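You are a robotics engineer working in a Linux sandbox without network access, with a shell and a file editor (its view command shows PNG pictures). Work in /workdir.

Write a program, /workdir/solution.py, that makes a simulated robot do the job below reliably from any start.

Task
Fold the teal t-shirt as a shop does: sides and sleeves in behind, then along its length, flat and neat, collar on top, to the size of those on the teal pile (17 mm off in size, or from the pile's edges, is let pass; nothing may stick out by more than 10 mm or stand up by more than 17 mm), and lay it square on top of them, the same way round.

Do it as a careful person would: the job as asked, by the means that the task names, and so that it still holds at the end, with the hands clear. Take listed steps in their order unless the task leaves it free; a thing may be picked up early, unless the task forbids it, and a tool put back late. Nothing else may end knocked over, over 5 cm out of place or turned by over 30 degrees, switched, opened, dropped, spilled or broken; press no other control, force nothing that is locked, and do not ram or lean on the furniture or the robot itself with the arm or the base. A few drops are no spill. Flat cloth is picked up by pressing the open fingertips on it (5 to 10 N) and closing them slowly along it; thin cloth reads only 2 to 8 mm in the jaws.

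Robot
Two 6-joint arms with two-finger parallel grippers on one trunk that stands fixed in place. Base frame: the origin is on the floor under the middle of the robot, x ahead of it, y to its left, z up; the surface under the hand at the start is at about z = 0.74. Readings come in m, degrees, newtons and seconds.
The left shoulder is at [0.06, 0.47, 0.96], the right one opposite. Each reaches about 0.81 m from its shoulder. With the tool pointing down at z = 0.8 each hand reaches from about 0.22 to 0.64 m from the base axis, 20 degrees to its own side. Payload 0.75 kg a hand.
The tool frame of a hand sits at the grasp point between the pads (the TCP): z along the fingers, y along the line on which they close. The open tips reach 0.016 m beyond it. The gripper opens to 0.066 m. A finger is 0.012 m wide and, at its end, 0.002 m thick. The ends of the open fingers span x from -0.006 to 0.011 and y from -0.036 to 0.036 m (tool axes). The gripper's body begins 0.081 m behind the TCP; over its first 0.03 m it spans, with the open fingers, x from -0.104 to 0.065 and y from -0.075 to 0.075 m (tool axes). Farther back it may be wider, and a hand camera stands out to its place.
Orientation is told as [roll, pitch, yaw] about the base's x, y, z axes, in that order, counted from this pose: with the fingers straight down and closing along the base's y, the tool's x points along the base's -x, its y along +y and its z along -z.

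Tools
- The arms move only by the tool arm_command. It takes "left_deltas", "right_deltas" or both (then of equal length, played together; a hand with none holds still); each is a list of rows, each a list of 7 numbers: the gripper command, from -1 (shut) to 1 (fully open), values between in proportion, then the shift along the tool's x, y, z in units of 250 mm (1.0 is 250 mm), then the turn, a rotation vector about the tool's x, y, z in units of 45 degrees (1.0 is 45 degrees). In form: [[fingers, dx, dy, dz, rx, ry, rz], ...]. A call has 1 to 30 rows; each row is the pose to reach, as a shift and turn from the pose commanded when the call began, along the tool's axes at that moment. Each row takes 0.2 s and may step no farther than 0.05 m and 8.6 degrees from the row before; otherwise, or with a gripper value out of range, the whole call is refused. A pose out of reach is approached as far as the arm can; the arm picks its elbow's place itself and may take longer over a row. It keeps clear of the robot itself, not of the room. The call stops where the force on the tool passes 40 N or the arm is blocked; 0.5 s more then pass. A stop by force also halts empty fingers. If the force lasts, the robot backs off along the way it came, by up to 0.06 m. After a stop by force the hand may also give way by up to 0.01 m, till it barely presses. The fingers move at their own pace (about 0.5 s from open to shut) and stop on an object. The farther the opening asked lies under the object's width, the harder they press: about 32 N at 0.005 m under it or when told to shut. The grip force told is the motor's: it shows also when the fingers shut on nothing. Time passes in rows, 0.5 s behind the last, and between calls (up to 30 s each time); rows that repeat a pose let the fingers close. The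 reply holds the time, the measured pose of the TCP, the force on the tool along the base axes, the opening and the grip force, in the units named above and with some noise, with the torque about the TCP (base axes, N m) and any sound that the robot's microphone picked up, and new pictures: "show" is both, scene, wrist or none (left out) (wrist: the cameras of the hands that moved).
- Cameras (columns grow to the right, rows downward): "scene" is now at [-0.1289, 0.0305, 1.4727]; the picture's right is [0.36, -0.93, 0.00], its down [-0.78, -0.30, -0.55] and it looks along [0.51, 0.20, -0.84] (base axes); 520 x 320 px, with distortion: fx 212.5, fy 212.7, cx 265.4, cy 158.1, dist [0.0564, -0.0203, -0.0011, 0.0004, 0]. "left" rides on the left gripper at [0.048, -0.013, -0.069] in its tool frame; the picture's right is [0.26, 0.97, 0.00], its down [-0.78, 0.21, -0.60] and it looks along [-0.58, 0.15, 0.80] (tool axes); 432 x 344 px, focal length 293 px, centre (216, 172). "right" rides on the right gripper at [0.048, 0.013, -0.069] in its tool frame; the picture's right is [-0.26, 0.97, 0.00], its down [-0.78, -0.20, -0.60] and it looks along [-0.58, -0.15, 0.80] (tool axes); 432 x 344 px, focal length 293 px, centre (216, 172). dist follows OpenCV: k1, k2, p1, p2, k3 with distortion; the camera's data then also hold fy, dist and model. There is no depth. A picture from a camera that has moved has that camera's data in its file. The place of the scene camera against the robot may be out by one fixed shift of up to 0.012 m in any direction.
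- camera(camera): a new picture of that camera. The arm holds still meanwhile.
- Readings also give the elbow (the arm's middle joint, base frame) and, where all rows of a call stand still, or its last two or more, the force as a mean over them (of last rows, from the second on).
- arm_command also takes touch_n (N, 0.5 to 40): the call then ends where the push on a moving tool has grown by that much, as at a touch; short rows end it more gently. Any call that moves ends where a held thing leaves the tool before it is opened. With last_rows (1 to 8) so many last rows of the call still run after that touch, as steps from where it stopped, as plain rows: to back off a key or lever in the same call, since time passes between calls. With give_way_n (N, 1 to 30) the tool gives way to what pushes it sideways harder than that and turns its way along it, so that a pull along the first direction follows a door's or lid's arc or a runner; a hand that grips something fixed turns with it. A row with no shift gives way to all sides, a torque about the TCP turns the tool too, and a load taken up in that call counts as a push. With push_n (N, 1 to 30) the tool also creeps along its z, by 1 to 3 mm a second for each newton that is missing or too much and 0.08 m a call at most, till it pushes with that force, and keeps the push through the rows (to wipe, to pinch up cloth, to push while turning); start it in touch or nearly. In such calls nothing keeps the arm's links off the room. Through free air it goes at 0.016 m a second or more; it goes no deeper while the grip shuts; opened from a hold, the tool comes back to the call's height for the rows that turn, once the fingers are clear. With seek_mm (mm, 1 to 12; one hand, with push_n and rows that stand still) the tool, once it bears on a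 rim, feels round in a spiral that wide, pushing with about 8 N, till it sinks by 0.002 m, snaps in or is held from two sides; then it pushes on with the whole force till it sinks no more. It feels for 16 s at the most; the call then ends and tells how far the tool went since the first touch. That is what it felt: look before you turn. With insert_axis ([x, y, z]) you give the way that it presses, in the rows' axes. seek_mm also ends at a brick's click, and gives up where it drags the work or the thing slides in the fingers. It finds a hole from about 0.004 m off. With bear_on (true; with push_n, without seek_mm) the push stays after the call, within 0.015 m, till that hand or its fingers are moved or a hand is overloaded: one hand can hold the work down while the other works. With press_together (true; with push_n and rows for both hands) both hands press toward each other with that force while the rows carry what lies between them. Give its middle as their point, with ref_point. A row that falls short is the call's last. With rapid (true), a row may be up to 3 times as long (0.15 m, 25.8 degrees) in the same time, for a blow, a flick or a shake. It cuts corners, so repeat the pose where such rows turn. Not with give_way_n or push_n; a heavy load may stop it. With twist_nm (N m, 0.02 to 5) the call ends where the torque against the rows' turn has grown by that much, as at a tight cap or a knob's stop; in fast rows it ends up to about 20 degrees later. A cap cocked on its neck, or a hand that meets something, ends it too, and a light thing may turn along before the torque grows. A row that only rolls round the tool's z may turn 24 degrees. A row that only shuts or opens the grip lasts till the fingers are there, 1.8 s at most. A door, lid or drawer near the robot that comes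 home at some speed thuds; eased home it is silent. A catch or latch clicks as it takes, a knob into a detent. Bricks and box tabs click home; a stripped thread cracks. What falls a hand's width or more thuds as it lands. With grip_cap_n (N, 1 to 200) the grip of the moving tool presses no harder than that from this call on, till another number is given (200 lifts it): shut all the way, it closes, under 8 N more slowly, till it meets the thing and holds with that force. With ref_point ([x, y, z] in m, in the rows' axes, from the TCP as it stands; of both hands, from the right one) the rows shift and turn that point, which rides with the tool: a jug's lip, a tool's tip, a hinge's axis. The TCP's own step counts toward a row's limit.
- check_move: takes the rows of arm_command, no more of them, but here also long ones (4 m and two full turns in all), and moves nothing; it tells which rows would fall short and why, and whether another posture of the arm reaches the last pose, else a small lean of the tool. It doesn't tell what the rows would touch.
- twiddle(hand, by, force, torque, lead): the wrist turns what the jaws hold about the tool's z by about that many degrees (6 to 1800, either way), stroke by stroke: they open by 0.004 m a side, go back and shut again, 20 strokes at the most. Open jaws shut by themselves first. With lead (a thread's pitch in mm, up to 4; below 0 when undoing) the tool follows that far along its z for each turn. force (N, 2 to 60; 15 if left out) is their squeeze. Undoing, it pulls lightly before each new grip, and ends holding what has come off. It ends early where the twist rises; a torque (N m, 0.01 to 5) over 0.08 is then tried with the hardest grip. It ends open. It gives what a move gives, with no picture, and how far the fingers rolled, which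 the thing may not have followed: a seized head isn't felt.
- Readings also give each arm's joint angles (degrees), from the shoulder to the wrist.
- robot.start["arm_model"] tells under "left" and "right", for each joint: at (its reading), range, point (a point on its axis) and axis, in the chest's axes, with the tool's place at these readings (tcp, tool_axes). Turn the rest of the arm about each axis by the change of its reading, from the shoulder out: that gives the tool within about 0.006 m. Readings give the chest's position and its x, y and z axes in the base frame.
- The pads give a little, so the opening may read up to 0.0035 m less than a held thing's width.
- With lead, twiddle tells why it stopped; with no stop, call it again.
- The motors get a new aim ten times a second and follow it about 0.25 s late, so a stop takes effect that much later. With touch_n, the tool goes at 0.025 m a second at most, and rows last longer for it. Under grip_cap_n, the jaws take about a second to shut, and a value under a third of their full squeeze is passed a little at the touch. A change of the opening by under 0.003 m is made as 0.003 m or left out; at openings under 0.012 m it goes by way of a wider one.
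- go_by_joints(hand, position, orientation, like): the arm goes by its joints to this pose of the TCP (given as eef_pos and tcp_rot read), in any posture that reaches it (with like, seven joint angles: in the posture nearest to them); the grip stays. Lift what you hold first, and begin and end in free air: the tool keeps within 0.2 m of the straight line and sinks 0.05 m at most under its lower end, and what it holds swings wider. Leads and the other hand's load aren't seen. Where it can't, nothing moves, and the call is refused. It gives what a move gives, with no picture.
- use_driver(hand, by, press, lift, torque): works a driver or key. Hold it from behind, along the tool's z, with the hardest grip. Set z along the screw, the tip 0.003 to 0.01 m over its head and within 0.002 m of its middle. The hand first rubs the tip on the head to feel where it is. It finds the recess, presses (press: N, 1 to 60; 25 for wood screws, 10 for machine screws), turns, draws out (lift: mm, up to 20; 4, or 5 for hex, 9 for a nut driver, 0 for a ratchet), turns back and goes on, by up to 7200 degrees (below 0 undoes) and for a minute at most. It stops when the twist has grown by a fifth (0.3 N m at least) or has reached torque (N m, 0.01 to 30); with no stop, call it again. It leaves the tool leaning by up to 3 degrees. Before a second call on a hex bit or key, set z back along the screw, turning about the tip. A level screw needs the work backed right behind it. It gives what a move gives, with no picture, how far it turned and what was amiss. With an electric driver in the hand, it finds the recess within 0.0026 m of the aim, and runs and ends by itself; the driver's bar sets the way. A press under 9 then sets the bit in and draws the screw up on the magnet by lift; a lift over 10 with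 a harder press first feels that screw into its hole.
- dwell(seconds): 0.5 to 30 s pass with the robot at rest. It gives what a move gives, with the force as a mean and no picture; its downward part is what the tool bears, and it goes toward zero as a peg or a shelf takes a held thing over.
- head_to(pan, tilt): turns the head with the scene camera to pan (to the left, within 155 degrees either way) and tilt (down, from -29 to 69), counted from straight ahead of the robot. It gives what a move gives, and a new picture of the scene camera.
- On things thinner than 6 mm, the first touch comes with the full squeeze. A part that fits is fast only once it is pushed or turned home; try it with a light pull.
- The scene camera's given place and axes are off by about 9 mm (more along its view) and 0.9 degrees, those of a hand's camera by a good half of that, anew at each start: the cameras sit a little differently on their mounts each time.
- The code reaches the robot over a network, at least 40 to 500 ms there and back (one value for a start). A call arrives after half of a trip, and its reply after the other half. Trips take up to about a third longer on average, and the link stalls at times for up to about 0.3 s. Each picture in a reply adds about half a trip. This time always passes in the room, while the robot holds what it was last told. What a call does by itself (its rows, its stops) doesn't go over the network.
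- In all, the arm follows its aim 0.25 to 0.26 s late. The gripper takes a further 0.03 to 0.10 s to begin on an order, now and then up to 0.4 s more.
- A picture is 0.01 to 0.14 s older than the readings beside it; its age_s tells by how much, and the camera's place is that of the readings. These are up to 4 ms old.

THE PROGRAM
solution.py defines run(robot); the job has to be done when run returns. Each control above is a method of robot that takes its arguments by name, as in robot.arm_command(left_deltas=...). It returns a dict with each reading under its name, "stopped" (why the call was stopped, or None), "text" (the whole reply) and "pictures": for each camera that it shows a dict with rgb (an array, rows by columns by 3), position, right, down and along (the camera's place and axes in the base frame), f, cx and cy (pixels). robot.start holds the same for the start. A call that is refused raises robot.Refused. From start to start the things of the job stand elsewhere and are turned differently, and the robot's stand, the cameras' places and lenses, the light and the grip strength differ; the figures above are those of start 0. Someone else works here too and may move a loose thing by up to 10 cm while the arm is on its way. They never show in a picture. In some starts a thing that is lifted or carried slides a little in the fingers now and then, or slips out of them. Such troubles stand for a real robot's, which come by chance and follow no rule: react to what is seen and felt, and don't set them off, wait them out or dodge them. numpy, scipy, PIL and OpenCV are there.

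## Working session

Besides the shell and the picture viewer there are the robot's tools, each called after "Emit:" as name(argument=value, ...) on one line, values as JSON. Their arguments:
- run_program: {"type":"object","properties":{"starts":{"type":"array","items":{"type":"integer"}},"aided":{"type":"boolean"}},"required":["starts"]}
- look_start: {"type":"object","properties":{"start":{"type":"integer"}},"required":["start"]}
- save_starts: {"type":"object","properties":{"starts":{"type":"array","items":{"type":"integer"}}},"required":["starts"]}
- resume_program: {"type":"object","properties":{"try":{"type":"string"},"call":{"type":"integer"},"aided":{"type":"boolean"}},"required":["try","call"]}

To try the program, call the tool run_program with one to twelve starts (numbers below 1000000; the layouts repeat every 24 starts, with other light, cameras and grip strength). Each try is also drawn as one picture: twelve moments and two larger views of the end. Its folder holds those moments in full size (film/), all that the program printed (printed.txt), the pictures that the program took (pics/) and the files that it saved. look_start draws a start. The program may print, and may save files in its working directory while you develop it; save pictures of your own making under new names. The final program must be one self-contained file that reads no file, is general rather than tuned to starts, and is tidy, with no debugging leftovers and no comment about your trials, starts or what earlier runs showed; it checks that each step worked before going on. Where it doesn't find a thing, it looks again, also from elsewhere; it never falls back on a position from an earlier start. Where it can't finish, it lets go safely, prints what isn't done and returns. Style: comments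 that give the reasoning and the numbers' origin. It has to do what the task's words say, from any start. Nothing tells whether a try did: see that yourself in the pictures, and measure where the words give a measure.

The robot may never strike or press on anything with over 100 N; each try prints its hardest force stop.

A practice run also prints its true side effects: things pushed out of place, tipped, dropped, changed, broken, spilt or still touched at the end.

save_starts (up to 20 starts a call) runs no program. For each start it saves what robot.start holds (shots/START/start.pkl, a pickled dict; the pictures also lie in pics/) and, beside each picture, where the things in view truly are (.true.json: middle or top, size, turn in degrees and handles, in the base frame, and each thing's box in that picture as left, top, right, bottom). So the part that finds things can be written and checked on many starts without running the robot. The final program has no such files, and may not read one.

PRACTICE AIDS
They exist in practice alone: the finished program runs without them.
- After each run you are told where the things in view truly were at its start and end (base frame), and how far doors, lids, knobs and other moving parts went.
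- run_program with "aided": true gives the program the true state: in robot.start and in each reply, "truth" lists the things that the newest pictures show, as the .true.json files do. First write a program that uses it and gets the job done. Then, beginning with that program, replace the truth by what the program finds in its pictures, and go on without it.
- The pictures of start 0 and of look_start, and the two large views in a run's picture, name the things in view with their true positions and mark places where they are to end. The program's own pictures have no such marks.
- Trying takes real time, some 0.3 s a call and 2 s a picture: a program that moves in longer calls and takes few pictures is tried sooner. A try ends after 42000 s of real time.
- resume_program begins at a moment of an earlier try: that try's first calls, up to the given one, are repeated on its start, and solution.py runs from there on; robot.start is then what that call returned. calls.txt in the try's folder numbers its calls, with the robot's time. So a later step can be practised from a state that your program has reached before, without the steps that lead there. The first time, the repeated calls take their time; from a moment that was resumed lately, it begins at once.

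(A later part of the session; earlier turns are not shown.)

```bash
cd /workdir; grep -H "MISHAP\|TROUBLE\|stopped\|blocked\|robot's body" runs/088_start*/log.txt | cut -c6-330; for s in 254 256; do echo ==== $s; grep -v "^     shirt" runs/088_start$s/log.txt | sed -n '/fold_length/,$p' | cut -c1-330 | head -60; done
```

```text
088_start243/log.txt:[81] lay_on_pile.attempt.turn_onto_pile.pinch! both t=239.8 real=3074 stopped in row 7 (left hand): the held thing left the tool; the commanded pose is now the measured one 
088_start245/log.txt:[43] attempt.fold_length.pinch! both t=131.0 real=2123 stopped in row 7 (right hand): the held thing left the tool; the commanded pose is now the measured one 
088_start248/log.txt:[112] return_pile.push_pile.press! right t=339.1 real=4490  ["right hand out of reach, approached as far as the arm can: row 26 (row 26: the arm would meet the robot's body; short by 0.005 m and 1.0 degrees)"]
088_start248/log.txt:[115] return_pile.push_pile.press! right t=351.3 real=4571  ["right hand out of reach, approached as far as the arm can: row 17 (row 17: the arm would meet the robot's body; short by 0.003 m and 0.0 degrees)"]
088_start249/log.txt:[85] lay_on_pile.attempt.turn_onto_pile.pinch! both t=247.4 real=3088 stopped in row 6 (left hand): the held thing left the tool; the commanded pose is now the measured one 
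088_start252/log.txt:MISHAP pinch the cloth does not come into the fingers
088_start252/log.txt:MISHAP pinch the cloth does not come into the fingers
088_start254/log.txt:[37] attempt.fold_far_side.let_go.stand_back both t=105.5 real=1884  ["left hand out of reach, approached as far as the arm can: row 3 (row 3: the arm would meet the robot's body; short by 0.005 m and 0.0 degrees)"]
088_start254/log.txt:[47] attempt.fold_length.pinch both t=126.7 real=2011  ["left hand out of reach, approached as far as the arm can: row 1 (row 1: the arm would meet the robot's body; short by 0.041 m and 0.0 degrees)"]
088_start254/log.txt:MISHAP pinch a corner cannot be reached
088_start254/log.txt:[49] attempt.fold_length.pinch both t=134.7 real=2037  ["left hand out of reach, approached as far as the arm can: row 15 (row 15: the arm would meet the robot's body; short by 0.019 m and 0.0 degrees)"]
088_start254/log.txt:MISHAP pinch a corner cannot be reached
088_start255/log.txt:MISHAP lay_on_pile the shirt does not lie square on the pile
088_start256/log.txt:[43] attempt.fold_length.pinch both t=117.2 real=1847  ["left hand out of reach, approached as far as the arm can: row 1 (row 1: the arm would meet the robot's body; short by 0.003 m and 0.0 degrees)"]
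088_start256/log.txt:MISHAP pinch a corner cannot be reached
088_start256/log.txt:[47] attempt.fold_length.pinch both t=127.3 real=1905  ["left hand out of reach, approached as far as the arm can: row 1 (row 1: the arm would meet the robot's body; short by 0.007 m and 0.0 degrees)"]
088_start256/log.txt:MISHAP pinch a corner cannot be reached
088_start257/log.txt:MISHAP lay_on_pile the shirt does not lie square on the pile
==== 254
[46] attempt.fold_length.pinch both t=125.3 real=2010  
     left tip [0.274, -0.0801, 0.7976] [7.6, -29.8, -43.4] err [5, -1, 16] F [0.1, 12.0, 18.4] gap 0.0644  
     right tip [0.3935, -0.0966, 0.7799] [7.4, 9.8, 31.2] err [-3, 6, -2] F [-2.1, -0.9, 0.4] gap 0.0657  
  > corner_close_up left [0.2584, -0.088] -> [ 0.2719 -0.064 ]
  > corner_close_up right [0.406, -0.1132] -> [ 0.4004 -0.1213]
[47] attempt.fold_length.pinch both t=126.7 real=2011  ["left hand out of reach, approached as far as the arm can: row 1 (row 1: the arm would meet the robot's body; short by 0.041 m and 0.0 degrees)"]
     left tip [0.2746, -0.0779, 0.7851] [7.8, -29.2, -43.3] err [0, -26, 35] F [1.2, -2.0, 7.7] gap 0.0396  
     right tip [0.3932, -0.1046, 0.7643] [7.9, 9.2, 31.4] err [-3, 11, -2] F [0.5, 0.5, 0.7] gap 0.0396  
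MISHAP pinch a corner cannot be reached
[48] attempt.put_down.let_go.stand_back both t=130.9 real=2033  
     left tip [0.2958, 0.4445, 1.11] [-0.1, -23.3, -20.2] err [-4, -6, -10] F [-1.0, 0.5, -1.2] gap 0.066  
     right tip [0.2965, -0.4534, 1.1125] [0.8, -24.1, 19.7] err [-4, -3, -8] F [-0.4, 0.2, -1.4] gap 0.0657  
  > folded -> F(0.478,-0.501,-29.9)
  > rectangle -> F(0.361,0.111,-95.1) 0.4467 0.171
[49] attempt.fold_length.pinch both t=134.7 real=2037  ["left hand out of reach, approached as far as the arm can: row 15 (row 15: the arm would meet the robot's body; short by 0.019 m and 0.0 degrees)"]
     left tip [0.2693, -0.0736, 0.8006] [8.5, -28.2, -44.3] err [0, 5, 19] F [0.0, 8.1, 11.8] gap 0.0653  
     right tip [0.3972, -0.1083, 0.7863] [7.0, 10.4, 30.7] err [0, -6, 4] F [-0.8, -0.5, 0.3] gap 0.0657  
MISHAP pinch a corner cannot be reached
[50] attempt.put_down.let_go.stand_back both t=139.1 real=2041  
     left tip [0.2987, 0.4456, 1.1066] [-0.8, -23.9, -20.3] err [-1, -4, -13] F [-1.1, -0.5, -0.8] gap 0.0657  
     right tip [0.2985, -0.4471, 1.1115] [1.2, -24.6, 19.9] err [-1, 3, -9] F [0.3, 0.4, -1.7] gap 0.066  
[51] give_up.put_down.let_go.stand_back both t=142.5 real=2044  
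     left tip [0.2992, 0.4478, 1.1111] [-0.4, -24.4, -20.6] err [-1, -2, -9] F [0.7, 0.1, 1.2] gap 0.0657  
     right tip [0.3024, -0.4525, 1.1163] [1.0, -25.7, 19.8] err [2, -2, -4] F [0.8, -1.3, 1.4] gap 0.066  
  > folded -> F(0.477,-0.501,-29.9)
SLABS home [(0.475, -0.495, -30.0), (0.473, -0.499, -29.0), (0.48, -0.497, -31.0)]
TELL end [0.475, -0.495, 0.792] -120.0 [[-393, 239, -51], [-252, 287, -56], [-443, 687, -59], [-555, 579, -46]] 0.779
==== 256
[41] attempt.fold_length.pinch both t=115.1 real=1835  
     left tip [0.2844, -0.072, 0.7745] [9.0, -27.5, -45.0] err [-2, 10, -8] F [-1.3, 2.9, -0.3] gap 0.0657  
     right tip [0.4093, -0.0911, 0.7827] [7.2, 10.4, 31.0] err [-6, 1, 1] F [-2.8, -2.4, 0.2] gap 0.0659  
  > corner_close_up left [0.2755, -0.0905] -> [ 0.2722 -0.0897]
  > corner_close_up right [0.424, -0.1032] -> [ 0.4189 -0.1116]
[42] attempt.fold_length.pinch both t=116.5 real=1836  
     left tip [0.2799, -0.0787, 0.7632] [8.9, -27.7, -44.8] err [-1, 9, -8] F [-0.8, 1.5, 1.3] gap 0.0399  
     right tip [0.4114, -0.0942, 0.7667] [7.5, 9.6, 31.1] err [-5, 8, 3] F [0.5, 1.1, 0.9] gap 0.0399  
[43] attempt.fold_length.pinch both t=117.2 real=1847  ["left hand out of reach, approached as far as the arm can: row 1 (row 1: the arm would meet the robot's body; short by 0.003 m and 0.0 degrees)"]
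     left tip [0.2806, -0.0799, 0.7576] [8.7, -28.1, -44.6] err [0, 7, 0] F [0.1, 0.4, 1.2] gap 0.0399  
     right tip [0.411, -0.0994, 0.7524] [7.5, 9.6, 31.1] err [-5, 8, 4] F [0.1, 1.5, 1.1] gap 0.0399  
MISHAP pinch a corner cannot be reached
[44] attempt.put_down.let_go.stand_back both t=121.5 real=1889  
     left tip [0.2984, 0.4498, 1.1099] [-1.3, -24.7, -19.7] err [-2, 0, -10] F [-0.7, 0.1, -1.1] gap 0.0659  
     right tip [0.2986, -0.4535, 1.1091] [1.3, -24.0, 19.0] err [-1, -4, -11] F [0.6, 0.5, 0.0] gap 0.0657  
  > folded -> F(0.463,-0.548,-31.7)
  > rectangle -> F(0.373,0.114,-95.3) 0.4487 0.166
[45] attempt.fold_length.pinch both t=125.2 real=1892  
     left tip [0.287, -0.0785, 0.7786] [8.0, -28.3, -44.2] err [-1, 4, -3] F [-0.2, 2.1, 0.1] gap 0.0659  
     right tip [0.4172, -0.0947, 0.7787] [6.9, 10.9, 30.6] err [-1, -6, -3] F [-2.0, -1.8, 0.1] gap 0.0657  
  > corner_close_up left [0.2768, -0.0912] -> [ 0.2725 -0.089 ]
  > corner_close_up right [0.4272, -0.0992] -> [ 0.4258 -0.1053]
[46] attempt.fold_length.pinch both t=126.5 real=1894  
     left tip [0.2809, -0.0821, 0.7674] [8.1, -28.7, -44.5] err [0, -1, 0] F [-0.3, 0.1, 0.7] gap 0.0399  
     right tip [0.4184, -0.0929, 0.7629] [7.2, 10.6, 30.6] err [-1, -4, -4] F [-2.1, -1.3, 1.1] gap 0.0399  
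[47] attempt.fold_length.pinch both t=127.3 real=1905  ["left hand out of reach, approached as far as the arm can: row 1 (row 1: the arm would meet the robot's body; short by 0.007 m and 0.0 degrees)"]
     left tip [0.2805, -0.081, 0.7594] [7.7, -28.9, -44.1] err [1, -4, 9] F [-0.1, -1.1, 0.1] gap 0.0399  
     right tip [0.4194, -0.0921, 0.7536] [7.3, 10.1, 30.7] err [0, -1, -1] F [-0.7, 0.1, 0.7] gap 0.0399  
MISHAP pinch a corner cannot be reached
[48] attempt.put_down.let_go.stand_back both t=131.5 real=1947  
     left tip [0.2971, 0.4496, 1.1103] [-1.0, -24.6, -19.9] err [-3, 0, -10] F [0.2, -0.5, -1.6] gap 0.0659  
     right tip [0.2975, -0.4537, 1.1116] [0.8, -24.4, 19.7] err [-2, -4, -8] F [-0.2, -0.5, -1.1] gap 0.0659  
[49] give_up.put_down.let_go.stand_back both t=134.9 real=1950  
     left tip [0.2989, 0.4517, 1.1165] [-1.1, -24.8, -19.9] err [-1, 2, -4] F [1.6, 0.8, 1.0] gap 0.0657  
     right tip [0.2995, -0.4529, 1.1178] [1.1, -25.0, 19.8] err [-1, -3, -2] F [0.9, -1.0, 1.5] gap 0.0655  
  > folded -> F(0.463,-0.548,-31.6)
SLABS home [(0.46, -0.545, -32.0), (0.457, -0.549, -31.0), (0.465, -0.547, -34.0)]
TELL end [0.46, -0.545, 0.792] -122.0 [[-397, 285, -60], [-268, 359, -56], [-461, 728, -57], [-581, 669, -60]] 0.772
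```

```bash
cd /workdir && echo ==== 252; sed -n '/half_folded/,$p' runs/088_start252/log.txt | cut -c1-260 | head -120
```

```text
==== 252
  > half_folded -> True
  > folded -> F(0.480,-0.470,-11.4)
[30] attempt.fold_far_side.pinch_far_side.pinch both t=100.1 real=1795  
     left tip [0.6052, 0.234, 0.7727] [-4.3, -8.6, -67.9] err [-3, 15, -9] F [-3.9, 1.2, -0.1] gap 0.0659  
     right tip [0.5152, -0.0848, 0.7743] [-3.1, 9.1, -90.0] err [-6, 0, -8] F [-3.3, -3.0, 0.7] gap 0.0659  
     shirt [[0.539, -0.103, 0.742], [0.366, -0.084, 0.754], [0.44, 0.249, 0.748], [0.62, 0.229, 0.745]] [0.382, 0.326, 0.742] 0.775
  > corner_close_up left [0.614, 0.2213] -> [0.6252 0.2243]
  > corner_close_up right [0.5283, -0.0983] -> [ 0.5409 -0.1048]
[31] attempt.fold_far_side.pinch_far_side.pinch both t=101.9 real=1796  
     left tip [0.6205, 0.2212, 0.7653] [-3.7, -17.1, -68.2] err [-1, 10, -7] F [0.0, -0.3, 0.3] gap 0.0339  
     right tip [0.5369, -0.0894, 0.7662] [-2.4, 15.9, -90.4] err [-3, 3, -5] F [-0.2, 0.2, 0.3] gap 0.0398  
     shirt [[0.539, -0.103, 0.742], [0.366, -0.084, 0.754], [0.44, 0.249, 0.748], [0.62, 0.229, 0.745]] [0.382, 0.326, 0.742] 0.775
[32] attempt.fold_far_side.pinch_far_side.pinch both t=103.0 real=1802  
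     left tip [0.6173, 0.2282, 0.7478] [-3.9, -14.9, -68.4] err [-3, 13, -10] F [-3.9, 1.8, 0.5] gap 0.0339  
     right tip [0.5324, -0.0943, 0.7477] [-3.3, 14.0, -90.2] err [-4, 1, -8] F [-1.8, -1.9, 1.1] gap 0.0398  
     shirt [[0.539, -0.103, 0.742], [0.366, -0.084, 0.754], [0.44, 0.249, 0.748], [0.62, 0.229, 0.743]] [0.382, 0.326, 0.742] 0.775
[33] attempt.fold_far_side.pinch_far_side.pinch! both t=111.0 real=1977  
     left tip [0.6236, 0.2253, 0.7395] [-3.5, -15.5, -68.2] err [3, 9, -18] F [-3.2, 1.6, 7.6] gap 0.0  
     right tip [0.5343, -0.0873, 0.7401] [-2.6, 14.3, -90.1] err [-2, 8, -15] F [-1.5, -1.9, 8.1] gap 0.0058  
     shirt [[0.537, -0.097, 0.746], [0.385, -0.082, 0.753], [0.445, 0.247, 0.75], [0.63, 0.23, 0.74]] [0.387, 0.324, 0.742] 0.775
[34] attempt.fold_far_side.pinch_far_side.pinch left t=112.7 real=2012  
     left tip [0.6149, 0.2271, 0.7512] [-5.5, -13.7, -67.6] err [-9, 2, -28] F [0.2, 0.3, -1.3] gap 0.013  
     shirt [[0.537, -0.097, 0.746], [0.385, -0.082, 0.753], [0.444, 0.247, 0.75], [0.631, 0.233, 0.742]] [0.387, 0.324, 0.742] 0.775
[35] attempt.fold_far_side.pinch_far_side.pinch left t=114.2 real=2043  
     left tip [0.6132, 0.2202, 0.7724] [-7.7, -11.2, -68.2] err [-4, -1, -10] F [-4.5, 2.2, 0.2] gap 0.0659  
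     shirt [[0.537, -0.097, 0.746], [0.385, -0.082, 0.753], [0.444, 0.247, 0.75], [0.631, 0.233, 0.742]] [0.387, 0.324, 0.742] 0.775
  > corner_close_up left [0.6252, 0.2243] -> [0.6375 0.2273]
[36] attempt.fold_far_side.pinch_far_side.pinch left t=115.9 real=2075  
     left tip [0.6233, 0.2264, 0.7482] [-8.8, -18.2, -66.8] err [-9, -2, -24] F [5.5, -1.9, 0.2] gap 0.0339  
     shirt [[0.537, -0.097, 0.746], [0.385, -0.082, 0.753], [0.444, 0.247, 0.75], [0.631, 0.233, 0.742]] [0.387, 0.324, 0.742] 0.775
[37] attempt.fold_far_side.pinch_far_side.pinch left t=116.9 real=2095  
     left tip [0.6264, 0.224, 0.7508] [-9.0, -20.2, -66.8] err [-10, -5, -22] F [3.4, -1.0, -1.0] gap 0.0339  
     shirt [[0.537, -0.097, 0.746], [0.385, -0.082, 0.753], [0.444, 0.247, 0.75], [0.631, 0.233, 0.742]] [0.387, 0.324, 0.742] 0.775
[38] attempt.fold_far_side.pinch_far_side.pinch! left t=119.9 real=2155  
     left tip [0.6327, 0.22, 0.7387] [-8.1, -21.0, -66.8] err [-4, -9, -34] F [-3.5, 1.1, 0.9] gap 0.0  
     shirt [[0.537, -0.097, 0.747], [0.385, -0.082, 0.753], [0.444, 0.247, 0.75], [0.631, 0.233, 0.74]] [0.387, 0.324, 0.742] 0.775
[39] attempt.fold_far_side.pinch_far_side.pinch left t=121.4 real=2185  
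     left tip [0.6299, 0.2189, 0.7645] [-8.7, -20.7, -66.6] err [-3, -1, -14] F [4.7, -1.5, -0.6] gap 0.013  
     shirt [[0.537, -0.097, 0.747], [0.385, -0.082, 0.753], [0.444, 0.247, 0.75], [0.636, 0.234, 0.742]] [0.387, 0.324, 0.742] 0.775
[40] attempt.fold_far_side.pinch_far_side.pinch left t=122.6 real=2212  
     left tip [0.6225, 0.2213, 0.767] [-0.9, -15.4, -69.7] err [-4, -2, -15] F [4.9, -2.0, -1.5] gap 0.0658  
     shirt [[0.537, -0.097, 0.747], [0.385, -0.082, 0.753], [0.444, 0.247, 0.75], [0.636, 0.234, 0.742]] [0.387, 0.324, 0.742] 0.775
  > corner_close_up left [0.6375, 0.2273] -> [0.6388 0.2298]
[41] attempt.fold_far_side.pinch_far_side.pinch left t=124.3 real=2243  
     left tip [0.6245, 0.2259, 0.7631] [-0.8, -17.2, -69.5] err [-5, -4, -14] F [4.5, -1.6, -1.7] gap 0.0338  
     shirt [[0.537, -0.097, 0.747], [0.385, -0.082, 0.753], [0.444, 0.247, 0.75], [0.636, 0.234, 0.742]] [0.387, 0.324, 0.742] 0.775
[42] attempt.fold_far_side.pinch_far_side.pinch left t=125.4 real=2263  
     left tip [0.6289, 0.2251, 0.7587] [-0.3, -19.8, -69.9] err [-3, -7, -5] F [3.0, -0.4, -0.3] gap 0.0338  
     shirt [[0.537, -0.097, 0.747], [0.385, -0.082, 0.753], [0.444, 0.247, 0.75], [0.636, 0.234, 0.742]] [0.387, 0.324, 0.742] 0.775
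[43] attempt.fold_far_side.pinch_far_side.pinch! left t=128.4 real=2323  
     left tip [0.6352, 0.2236, 0.7404] [0.2, -20.4, -69.6] err [4, -9, -23] F [-2.7, -0.2, 3.0] gap 0.0  
     shirt [[0.537, -0.097, 0.747], [0.385, -0.082, 0.753], [0.445, 0.247, 0.75], [0.639, 0.233, 0.74]] [0.387, 0.324, 0.742] 0.775
[44] attempt.fold_far_side.pinch_far_side.pinch left t=129.9 real=2356  
     left tip [0.6302, 0.2245, 0.7609] [-1.0, -19.2, -69.5] err [-5, 1, -20] F [2.7, -1.1, -0.8] gap 0.013  
     shirt [[0.537, -0.097, 0.747], [0.385, -0.082, 0.753], [0.444, 0.247, 0.75], [0.635, 0.233, 0.741]] [0.387, 0.324, 0.742] 0.775
[45] attempt.fold_far_side.pinch_far_side.pinch left t=131.3 real=2385  
     left tip [0.6254, 0.217, 0.789] [-8.5, -16.5, -68.3] err [1, -8, 7] F [-1.7, 0.3, 1.1] gap 0.0659 !!slack -0.007 
     shirt [[0.537, -0.096, 0.747], [0.386, -0.082, 0.753], [0.444, 0.247, 0.75], [0.635, 0.233, 0.741]] [0.387, 0.324, 0.742] 0.775
  > corner_close_up left [0.6388, 0.2298] -> [0.6406 0.2308]
[46] attempt.fold_far_side.pinch_far_side.pinch left t=133.0 real=2416  ['left hand out of reach, approached as far as the arm can: row 1 (row 1: joint 2 at its end (1 is at the shoulder); short by 0.009 m and 1.0 degrees)']
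     left tip [0.6243, 0.2243, 0.7709] [-8.7, -15.5, -67.6] err [-2, -11, 13] F [-0.2, 0.6, 1.4] gap 0.0339 !!slack -0.011 
     shirt [[0.537, -0.096, 0.747], [0.386, -0.082, 0.753], [0.444, 0.247, 0.75], [0.635, 0.233, 0.741]] [0.387, 0.324, 0.742] 0.775
[47] attempt.fold_far_side.pinch_far_side.pinch left t=134.0 real=2433  ['left hand out of reach, approached as far as the arm can: row 1 (row 1: joint 2 at its end (1 is at the shoulder); short by 0.015 m and 1.0 degrees)']
     left tip [0.6236, 0.2248, 0.7644] [-8.8, -15.4, -67.6] err [-3, -4, 13] F [-1.1, -0.5, 0.6] gap 0.0339 !!slack -0.011 
     shirt [[0.537, -0.096, 0.747], [0.386, -0.082, 0.753], [0.444, 0.247, 0.75], [0.635, 0.233, 0.741]] [0.387, 0.324, 0.742] 0.775
[48] attempt.fold_far_side.pinch_far_side.pinch! left t=135.0 real=2452  ['left hand out of reach, approached as far as the arm can: row 1 (row 1: joint 2 at its end (1 is at the shoulder); short by 0.011 m and 1.0 degrees)']
     left tip [0.622, 0.2276, 0.7599] [-9.3, -15.2, -67.5] err [-5, -1, 9] F [-4.1, 0.3, 0.3] gap 0.0339 !!slack -0.011 
     shirt [[0.537, -0.096, 0.747], [0.386, -0.082, 0.753], [0.444, 0.247, 0.75], [0.635, 0.233, 0.741]] [0.387, 0.324, 0.742] 0.775
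[49] attempt.fold_far_side.pinch_far_side.pinch left t=136.6 real=2480  
     left tip [0.6211, 0.2273, 0.7886] [-10.0, -15.0, -67.5] err [-1, 0, -11] F [-3.2, 0.7, 0.2] gap 0.013 !!slack -0.002 
     shirt [[0.537, -0.096, 0.747], [0.386, -0.082, 0.753], [0.444, 0.247, 0.75], [0.635, 0.233, 0.741]] [0.387, 0.324, 0.742] 0.775
MISHAP pinch the cloth does not come into the fingers
[50] attempt.put_down.let_go.stand_back both t=141.6 real=2524  
     left tip [0.3012, 0.4518, 1.1153] [-0.5, -25.1, -20.3] err [1, 2, -5] F [-0.3, -0.4, 0.8] gap 0.0659  
     right tip [0.2975, -0.4488, 1.1096] [0.3, -24.4, 19.5] err [-2, 1, -10] F [0.4, 0.2, -0.2] gap 0.0659  
     shirt [[0.546, -0.099, 0.742], [0.385, -0.082, 0.753], [0.444, 0.247, 0.75], [0.635, 0.233, 0.741]] [0.387, 0.324, 0.742] 0.775
  > folded -> F(0.480,-0.470,-11.5)
[51] attempt.fold_far_side.pinch_far_side.pinch both t=145.6 real=2528  
     left tip [0.6202, 0.2317, 0.7762] [-3.9, -11.5, -65.9] err [0, 7, -6] F [-4.4, 2.1, -0.1] gap 0.0659  
     right tip [0.531, -0.084, 0.7757] [-2.3, 15.5, -88.2] err [-1, -3, -6] F [-0.4, -1.1, 0.4] gap 0.0659  
     shirt [[0.546, -0.099, 0.742], [0.385, -0.082, 0.753], [0.444, 0.247, 0.75], [0.635, 0.233, 0.741]] [0.387, 0.324, 0.742] 0.775
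  > corner_close_up left [0.6255, 0.227] -> [0.6388 0.2295]
  > corner_close_up right [0.5392, -0.0952] -> [ 0.5462 -0.1002]
[52] attempt.fold_far_side.pinch_far_side.pinch both t=147.5 real=2529  
     left tip [0.6332, 0.2251, 0.7584] [-3.9, -19.6, -66.1] err [1, 1, -11] F [2.5, 0.0, -1.4] gap 0.0339  
     right tip [0.5374, -0.0854, 0.7645] [-2.1, 19.4, -88.3] err [-2, 2, -5] F [0.2, -0.3, 0.5] gap 0.04  
     shirt [[0.546, -0.099, 0.742], [0.385, -0.082, 0.753], [0.444, 0.247, 0.75], [0.635, 0.233, 0.741]] [0.387, 0.324, 0.742] 0.775
[53] attempt.fold_far_side.pinch_far_side.pinch both t=148.5 real=2535  
     left tip [0.6326, 0.2313, 0.7549] [-3.7, -17.7, -66.4] err [1, 3, -6] F [-4.5, 0.4, 0.3] gap 0.0339  
     right tip [0.5364, -0.0919, 0.7478] [-2.6, 17.6, -88.3] err [-4, -2, -8] F [-4.0, -2.7, 0.5] gap 0.04  
     shirt [[0.546, -0.099, 0.742], [0.385, -0.082, 0.753], [0.444, 0.247, 0.75], [0.635, 0.233, 0.741]] [0.387, 0.324, 0.742] 0.775
[54] attempt.fold_far_side.pinch_far_side.pinch! both t=157.7 real=2724  
     left tip [0.6394, 0.2262, 0.739] [-3.4, -18.4, -65.9] err [8, -3, -22] F [-4.0, 1.8, 7.9] gap 0.0  
     right tip [0.5399, -0.0822, 0.7397] [-2.0, 18.3, -88.2] err [-1, 8, -16] F [-2.6, -1.7, 6.9] gap 0.0029  
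     shirt [[0.542, -0.089, 0.749], [0.403, -0.078, 0.753], [0.447, 0.247, 0.75], [0.642, 0.231, 0.74]] [0.389, 0.323, 0.742] 0.775
[55] attempt.fold_far_side.pinch_far_side.pinch left t=159.4 real=2751  
     left tip [0.6319, 0.227, 0.7506] [-5.0, -16.7, -65.7] err [-7, 1, -28] F [2.4, -0.6, -1.6] gap 0.013  
     shirt [[0.542, -0.088, 0.749], [0.403, -0.078, 0.753], [0.446, 0.247, 0.75], [0.637, 0.232, 0.741]] [0.388, 0.323, 0.742] 0.775
[56] attempt.fold_far_side.pinch_far_side.pinch left t=160.4 real=2767  
     left tip [0.6255, 0.2218, 0.7701] [-7.4, -16.7, -66.0] err [-5, -4, -12] F [-3.5, 0.8, 0.6] gap 0.0658  
     shirt [[0.542, -0.088, 0.749], [0.403, -0.078, 0.753], [0.446, 0.247, 0.75], [0.637, 0.232, 0.741]] [0.388, 0.323, 0.742] 0.775
  > corner_close_up left [0.6388, 0.2295] -> [0.6399 0.23  ]
[57] attempt.fold_far_side.pinch_far_side.pinch left t=161.8 real=2790  
     left tip [0.6316, 0.2292, 0.7634] [-7.7, -18.8, -65.1] err [-4, -4, -11] F [2.3, -0.5, -1.1] gap 0.0338  
     shirt [[0.542, -0.088, 0.749], [0.403, -0.078, 0.753], [0.446, 0.247, 0.75], [0.637, 0.232, 0.741]] [0.388, 0.323, 0.742] 0.775
[58] attempt.fold_far_side.pinch_far_side.pinch left t=162.8 real=2807  
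     left tip [0.6333, 0.2288, 0.7567] [-7.1, -19.4, -65.1] err [-2, -5, -4] F [1.6, 0.3, 0.6] gap 0.0338  
     shirt [[0.542, -0.088, 0.749], [0.403, -0.078, 0.753], [0.446, 0.247, 0.75], [0.637, 0.232, 0.741]] [0.388, 0.323, 0.742] 0.775
[59] attempt.fold_far_side.pinch_far_side.pinch! left t=166.4 real=2878  
     left tip [0.6369, 0.2252, 0.7383] [-6.9, -19.6, -65.4] err [2, -9, -23] F [-5.0, 2.5, 6.3] gap 0.0  
     shirt [[0.542, -0.088, 0.749], [0.403, -0.078, 0.753], [0.448, 0.246, 0.75], [0.637, 0.227, 0.74]] [0.39, 0.322, 0.742] 0.775
[60] attempt.fold_far_side.pinch_far_side.pinch left t=167.9 real=2909  
     left tip [0.6297, 0.2253, 0.7529] [-8.3, -18.3, -65.0] err [-7, 0, -25] F [5.0, -1.4, -0.6] gap 0.013  
     shirt [[0.542, -0.088, 0.748], [0.403, -0.078, 0.753], [0.447, 0.246, 0.75], [0.635, 0.23, 0.741]] [0.39, 0.322, 0.742] 0.775
[61] attempt.fold_far_side.pinch_far_side.pinch left t=169.5 real=2932  
     left tip [0.6202, 0.2237, 0.7565] [-1.7, -14.7, -67.5] err [-9, -2, -25] F [3.2, -1.1, -1.4] gap 0.0658  
     shirt [[0.542, -0.088, 0.749], [0.403, -0.078, 0.753], [0.447, 0.246, 0.75], [0.635, 0.23, 0.741]] [0.39, 0.322, 0.742] 0.775
  > corner_close_up left [0.6399, 0.23] -> [0.6387 0.2245]
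[62] attempt.fold_far_side.pinch_far_side.pinch left t=171.2 real=2958  
     left tip [0.6248, 0.22, 0.7605] [-1.7, -18.5, -67.4] err [-9, -4, -26] F [3.8, -1.6, -0.8] gap 0.0338  
```

```bash
cd /workdir && wc -l src/*.py && cat src/a_base.py
```

```text
  215 src/a_base.py
  168 src/b_vision.py
  846 src/c_job.py
   98 src/z_dev.py
 1327 total
"""Folds the teal t-shirt as a shop does and lays it square on the teal pile.

The heap is shaken out by its sleeves and laid crosswise on its face, collar to the left. Both sides are
folded onto its back, then the hem half over them. Lifted by its crease, the folded shirt turns over
onto the pile, collar on top. That takes both hands, and the left one does not reach the pile where it
stands, so the pile is slid to the middle of the table for it and pushed back afterward.

Lengths are in metres and angles in degrees, in the base frame; heights count from the table.
"""
import math
import re
from collections import namedtuple

import cv2
import numpy as np
from scipy.optimize import least_squares
from scipy.spatial.transform import Rotation
from scipy.stats import siegelslopes

HANDS = ('left', 'right')
SIDE = {'left': 1, 'right': -1}
SHOULDER = {hand: np.array([0.06, 0.47 * SIDE[hand], 0.96]) for hand in HANDS}
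TABLE = 0.74
TIP = 0.016          # the fingertips reach this far beyond the TCP
WRIST = 0.2 + TIP    # from the wrist to the fingertips
OPEN = 0.066
AHEAD = np.array([1.0, 0.0])
UP = np.array([0.0, 0.0, 1.0])

# Where a hand is to be: its fingertips, its tool axes and its opening (None keeps it).
Pose = namedtuple('Pose', 'tip axes gap', defaults=[None])


class Trouble(Exception):
    """A step did not work."""


# ---------------------------------------------------------------- geometry

def unit(v):
    return v / np.linalg.norm(v)


def heading(v):
    return math.degrees(math.atan2(v[1], v[0]))


def direction(degrees):
    return np.array([math.cos(math.radians(degrees)), math.sin(math.radians(degrees))])


def left_of(v):
    return np.array([-v[1], v[0]])


def wrap(degrees):
    return (degrees + 180) % 360 - 180


def over(xy, height):
    """The point at this height over the table."""
    return np.array([xy[0], xy[1], TABLE + height])


def tool_axes(roll_pitch_yaw):
    return Rotation.from_euler('xyz', roll_pitch_yaw, degrees=True).as_matrix() @ np.diag([-1.0, 1.0, -1.0])


def leaned(axes, toward, degrees):
    """The same tool with its wrist leaning toward a level direction."""
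    return Rotation.from_rotvec(np.append(left_of(toward), 0) * math.radians(degrees)).as_matrix() @ axes


def pitched(yaw, degrees=0.0):
    """Fingers pointing down and this far ahead; the two fingertips stay level."""
    return leaned(tool_axes([0, 0, yaw]), -direction(yaw), degrees)


def bearing(hand, point):
    return heading(np.asarray(point)[:2] - SHOULDER[hand][:2])


def posture(hand, tip, axes):
    """The span from shoulder to wrist (m), the shoulder's dip, the wrist's bend and the last joint's twist.

    From the arm model: the upper arm is 0.306 m long and cranked by 11.3 degrees, and the forearm is 0.3 m long.
    """
    wrist = tip - WRIST * axes[:, 2] - SHOULDER[hand]
    span = np.linalg.norm(wrist)
    dip = math.acos(wrist[2] / span) - math.acos(min(1.0, (0.3058 ** 2 + span ** 2 - 0.3 ** 2) / (2 * 0.3058 * span)))
    forearm = unit(wrist - 0.3058 * np.append(math.sin(dip) * unit(wrist[:2]), math.cos(dip)))
    hinge = np.cross(forearm, axes[:, 2])
    return (span, math.degrees(dip) - 11.3, math.degrees(math.acos(np.clip(forearm @ axes[:, 2], -1, 1))),
            math.degrees(math.atan2(hinge @ axes[:, 0], hinge @ axes[:, 1])))


def twist(hand, pose):
    return posture(hand, pose.tip, pose.axes)[3]


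def slack(hand, tip, axes):
    """How far a pose is inside the arm's reach (m; a degree at a joint counts as a millimetre).

    The shoulder dips by 70 degrees and the wrist bends by 126; 3 degrees of each are kept in hand.
    """
    span, dip, bend, _ = posture(hand, tip, axes)
    return min(0.6 - span, 0.001 * (67 - dip), 0.001 * (123 - bend))


def reaching(hand, tip, axes, least=0.0, gap=None):
    """The pose with the least lean toward the hand's shoulder that is within reach."""
    tip = np.asarray(tip, float)
    back = -direction(bearing(hand, tip))
    # Of the poses that reach, max takes the first.
    return max((Pose(tip, leaned(axes, back, lean), gap) for lean in np.arange(least, 80, 2.0)),
               key=lambda pose: min(slack(hand, tip, pose.axes), 0.004))


def level(hand, tip, yaw, pitch):
    """Tool axes that reach with the least change of pitch, so that both fingertips touch down together."""
    sign = 1 if abs(wrap(bearing(hand, tip) - yaw)) <= 90 else -1
    # Pressing aims some 15 mm beyond the table; of the pitches that reach there, max takes the first.
    return max((pitched(yaw, tried) for tried in np.arange(pitch, 52 * sign, 2.0 * sign)),
               key=lambda axes: min(slack(hand, tip + 0.015 * axes[:, 2], axes), 0.002))


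# ---------------------------------------------------------------- motion

class Arms:
    """Moves the hands along lines between poses and keeps the newest readings."""

    def __init__(self, robot):
        self.robot = robot
        self.reading = robot.start
        self.aim = {hand: self.pose(hand)._replace(gap=OPEN) for hand in HANDS}

    def pose(self, hand):
        axes = tool_axes(self.reading[hand + '_tcp_rot'])
        return Pose(np.array(self.reading[hand + '_eef_pos']) + TIP * axes[:, 2], axes)

    def tip(self, hand):
        return self.pose(hand).tip

    def gap(self, hand):
        return self.reading[hand + '_finger_gap']

    def holds(self, hand):
        """Shut on nothing the jaws read 0; a mere edge of cloth reads 0.5 mm, a big wad still under 20 mm."""
        return 0.0002 < self.gap(hand) < 0.02

    def move(self, *stations, step=0.048, turn=8.4, **options):
        """Goes through the stations, each {hand: Pose}, by at most step (m) and turn (degrees) a row."""
        hands = list(stations[0])
        rows = {hand: [self.aim[hand]] for hand in hands}
        for station in stations:
            legs = {hand: self._leg(hand, rows[hand][-1], station[hand]) for hand in hands}
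            count = max(1, *(math.ceil(max(length / step, angle / turn)) for length, angle, _ in legs.values()))
            for hand in hands:
                rows[hand] += [legs[hand][2](i / count) for i in range(1, count + 1)]
        show = options.pop('show', 'none')
        total = len(rows[hands[0]]) - 1
        # A call takes 30 rows; the fast turns of free moves are kept under half a turn a call.
        most = 30 if 'push_n' in options else 21
        for first in range(0, total, most):
            last = min(first + most, total)
            deltas = {hand + '_deltas': [self._row(rows[hand][first], pose) for pose in rows[hand][first + 1:last + 1]]
                      for hand in hands}
            self.reading = self.robot.arm_command(**deltas, **options, show=show if last == total else 'none')
            shortfall = {hand: float(metres) for hand, metres in
                         re.findall(r'(left|right) hand out of reach.*?short by ([\d.]+) m', self.reading['text'])}
            # Falling short by no more than the arms sag anyway does no harm, but at the robot's body a call ends.
            cut_short = (self.reading['stopped'] or "robot's body" in self.reading['text']
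                         or max(shortfall.values(), default=0) > 0.02)
            for hand in hands:
                self.aim[hand] = rows[hand][last]
                if cut_short or shortfall.get(hand, 0) > 0.008 or 'push_n' in options:
                    # Such a call ends elsewhere than its rows say, and the next one counts from there.
                    self.aim[hand] = self.pose(hand)._replace(gap=self.aim[hand].gap)
            if cut_short:
                return False
        return True

    def free(self, hand, pose):
        """Gets a hand that was stopped back to a pose in free air: up and open first, then by its joints."""
        stuck = self.pose(hand)
        self.move({hand: Pose(stuck.tip - 0.03 * stuck.axes[:, 2] + 0.08 * UP, stuck.axes, OPEN)})
        angles = Rotation.from_matrix(pose.axes @ np.diag([-1.0, 1.0, -1.0])).as_euler('xyz', degrees=True)
        self.reading = self.robot.go_by_joints(hand=hand, position=(pose.tip - TIP * pose.axes[:, 2]).tolist(),
                                               orientation=angles.tolist(), like=[0, 0, 0, 90, 0, 60, 0])
        self.aim[hand] = pose
        if self.reading['stopped']:
            raise Trouble('a hand is stuck')

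    @staticmethod
    def _leg(hand, start, end):
        """Length, turn and course of the straight way of the TCP between two poses."""
        begin = start.tip - TIP * start.axes[:, 2]
        shift = end.tip - TIP * end.axes[:, 2] - begin
        spin = Rotation.from_matrix(start.axes.T @ end.axes).as_rotvec()
        turn = twist(hand, start) - twist(hand, end) + bearing(hand, end.tip) - bearing(hand, start.tip)
        if abs(turn) > 120 and turn * (start.axes @ spin)[2] < 0:
            spin *= 1 - 2 * math.pi / np.linalg.norm(spin)      # the short way round would pass the joint's end
        opening = 0.0 if end.gap is None else end.gap - start.gap

        def at(share):
            axes = start.axes @ Rotation.from_rotvec(spin * share).as_matrix()
            return Pose(begin + shift * share + TIP * axes[:, 2], axes, start.gap + opening * share)
        return np.linalg.norm(shift), math.degrees(np.linalg.norm(spin)), at

    @staticmethod
    def _row(origin, pose):
        shift = origin.axes.T @ (pose.tip - origin.tip - TIP * (pose.axes - origin.axes)[:, 2])
        spin = Rotation.from_matrix(origin.axes.T @ pose.axes).as_rotvec(degrees=True)
        return [float(v) for v in (np.clip(2 * pose.gap / OPEN - 1, -1, 1), *(shift / 0.25), *(spin / 45))]
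```

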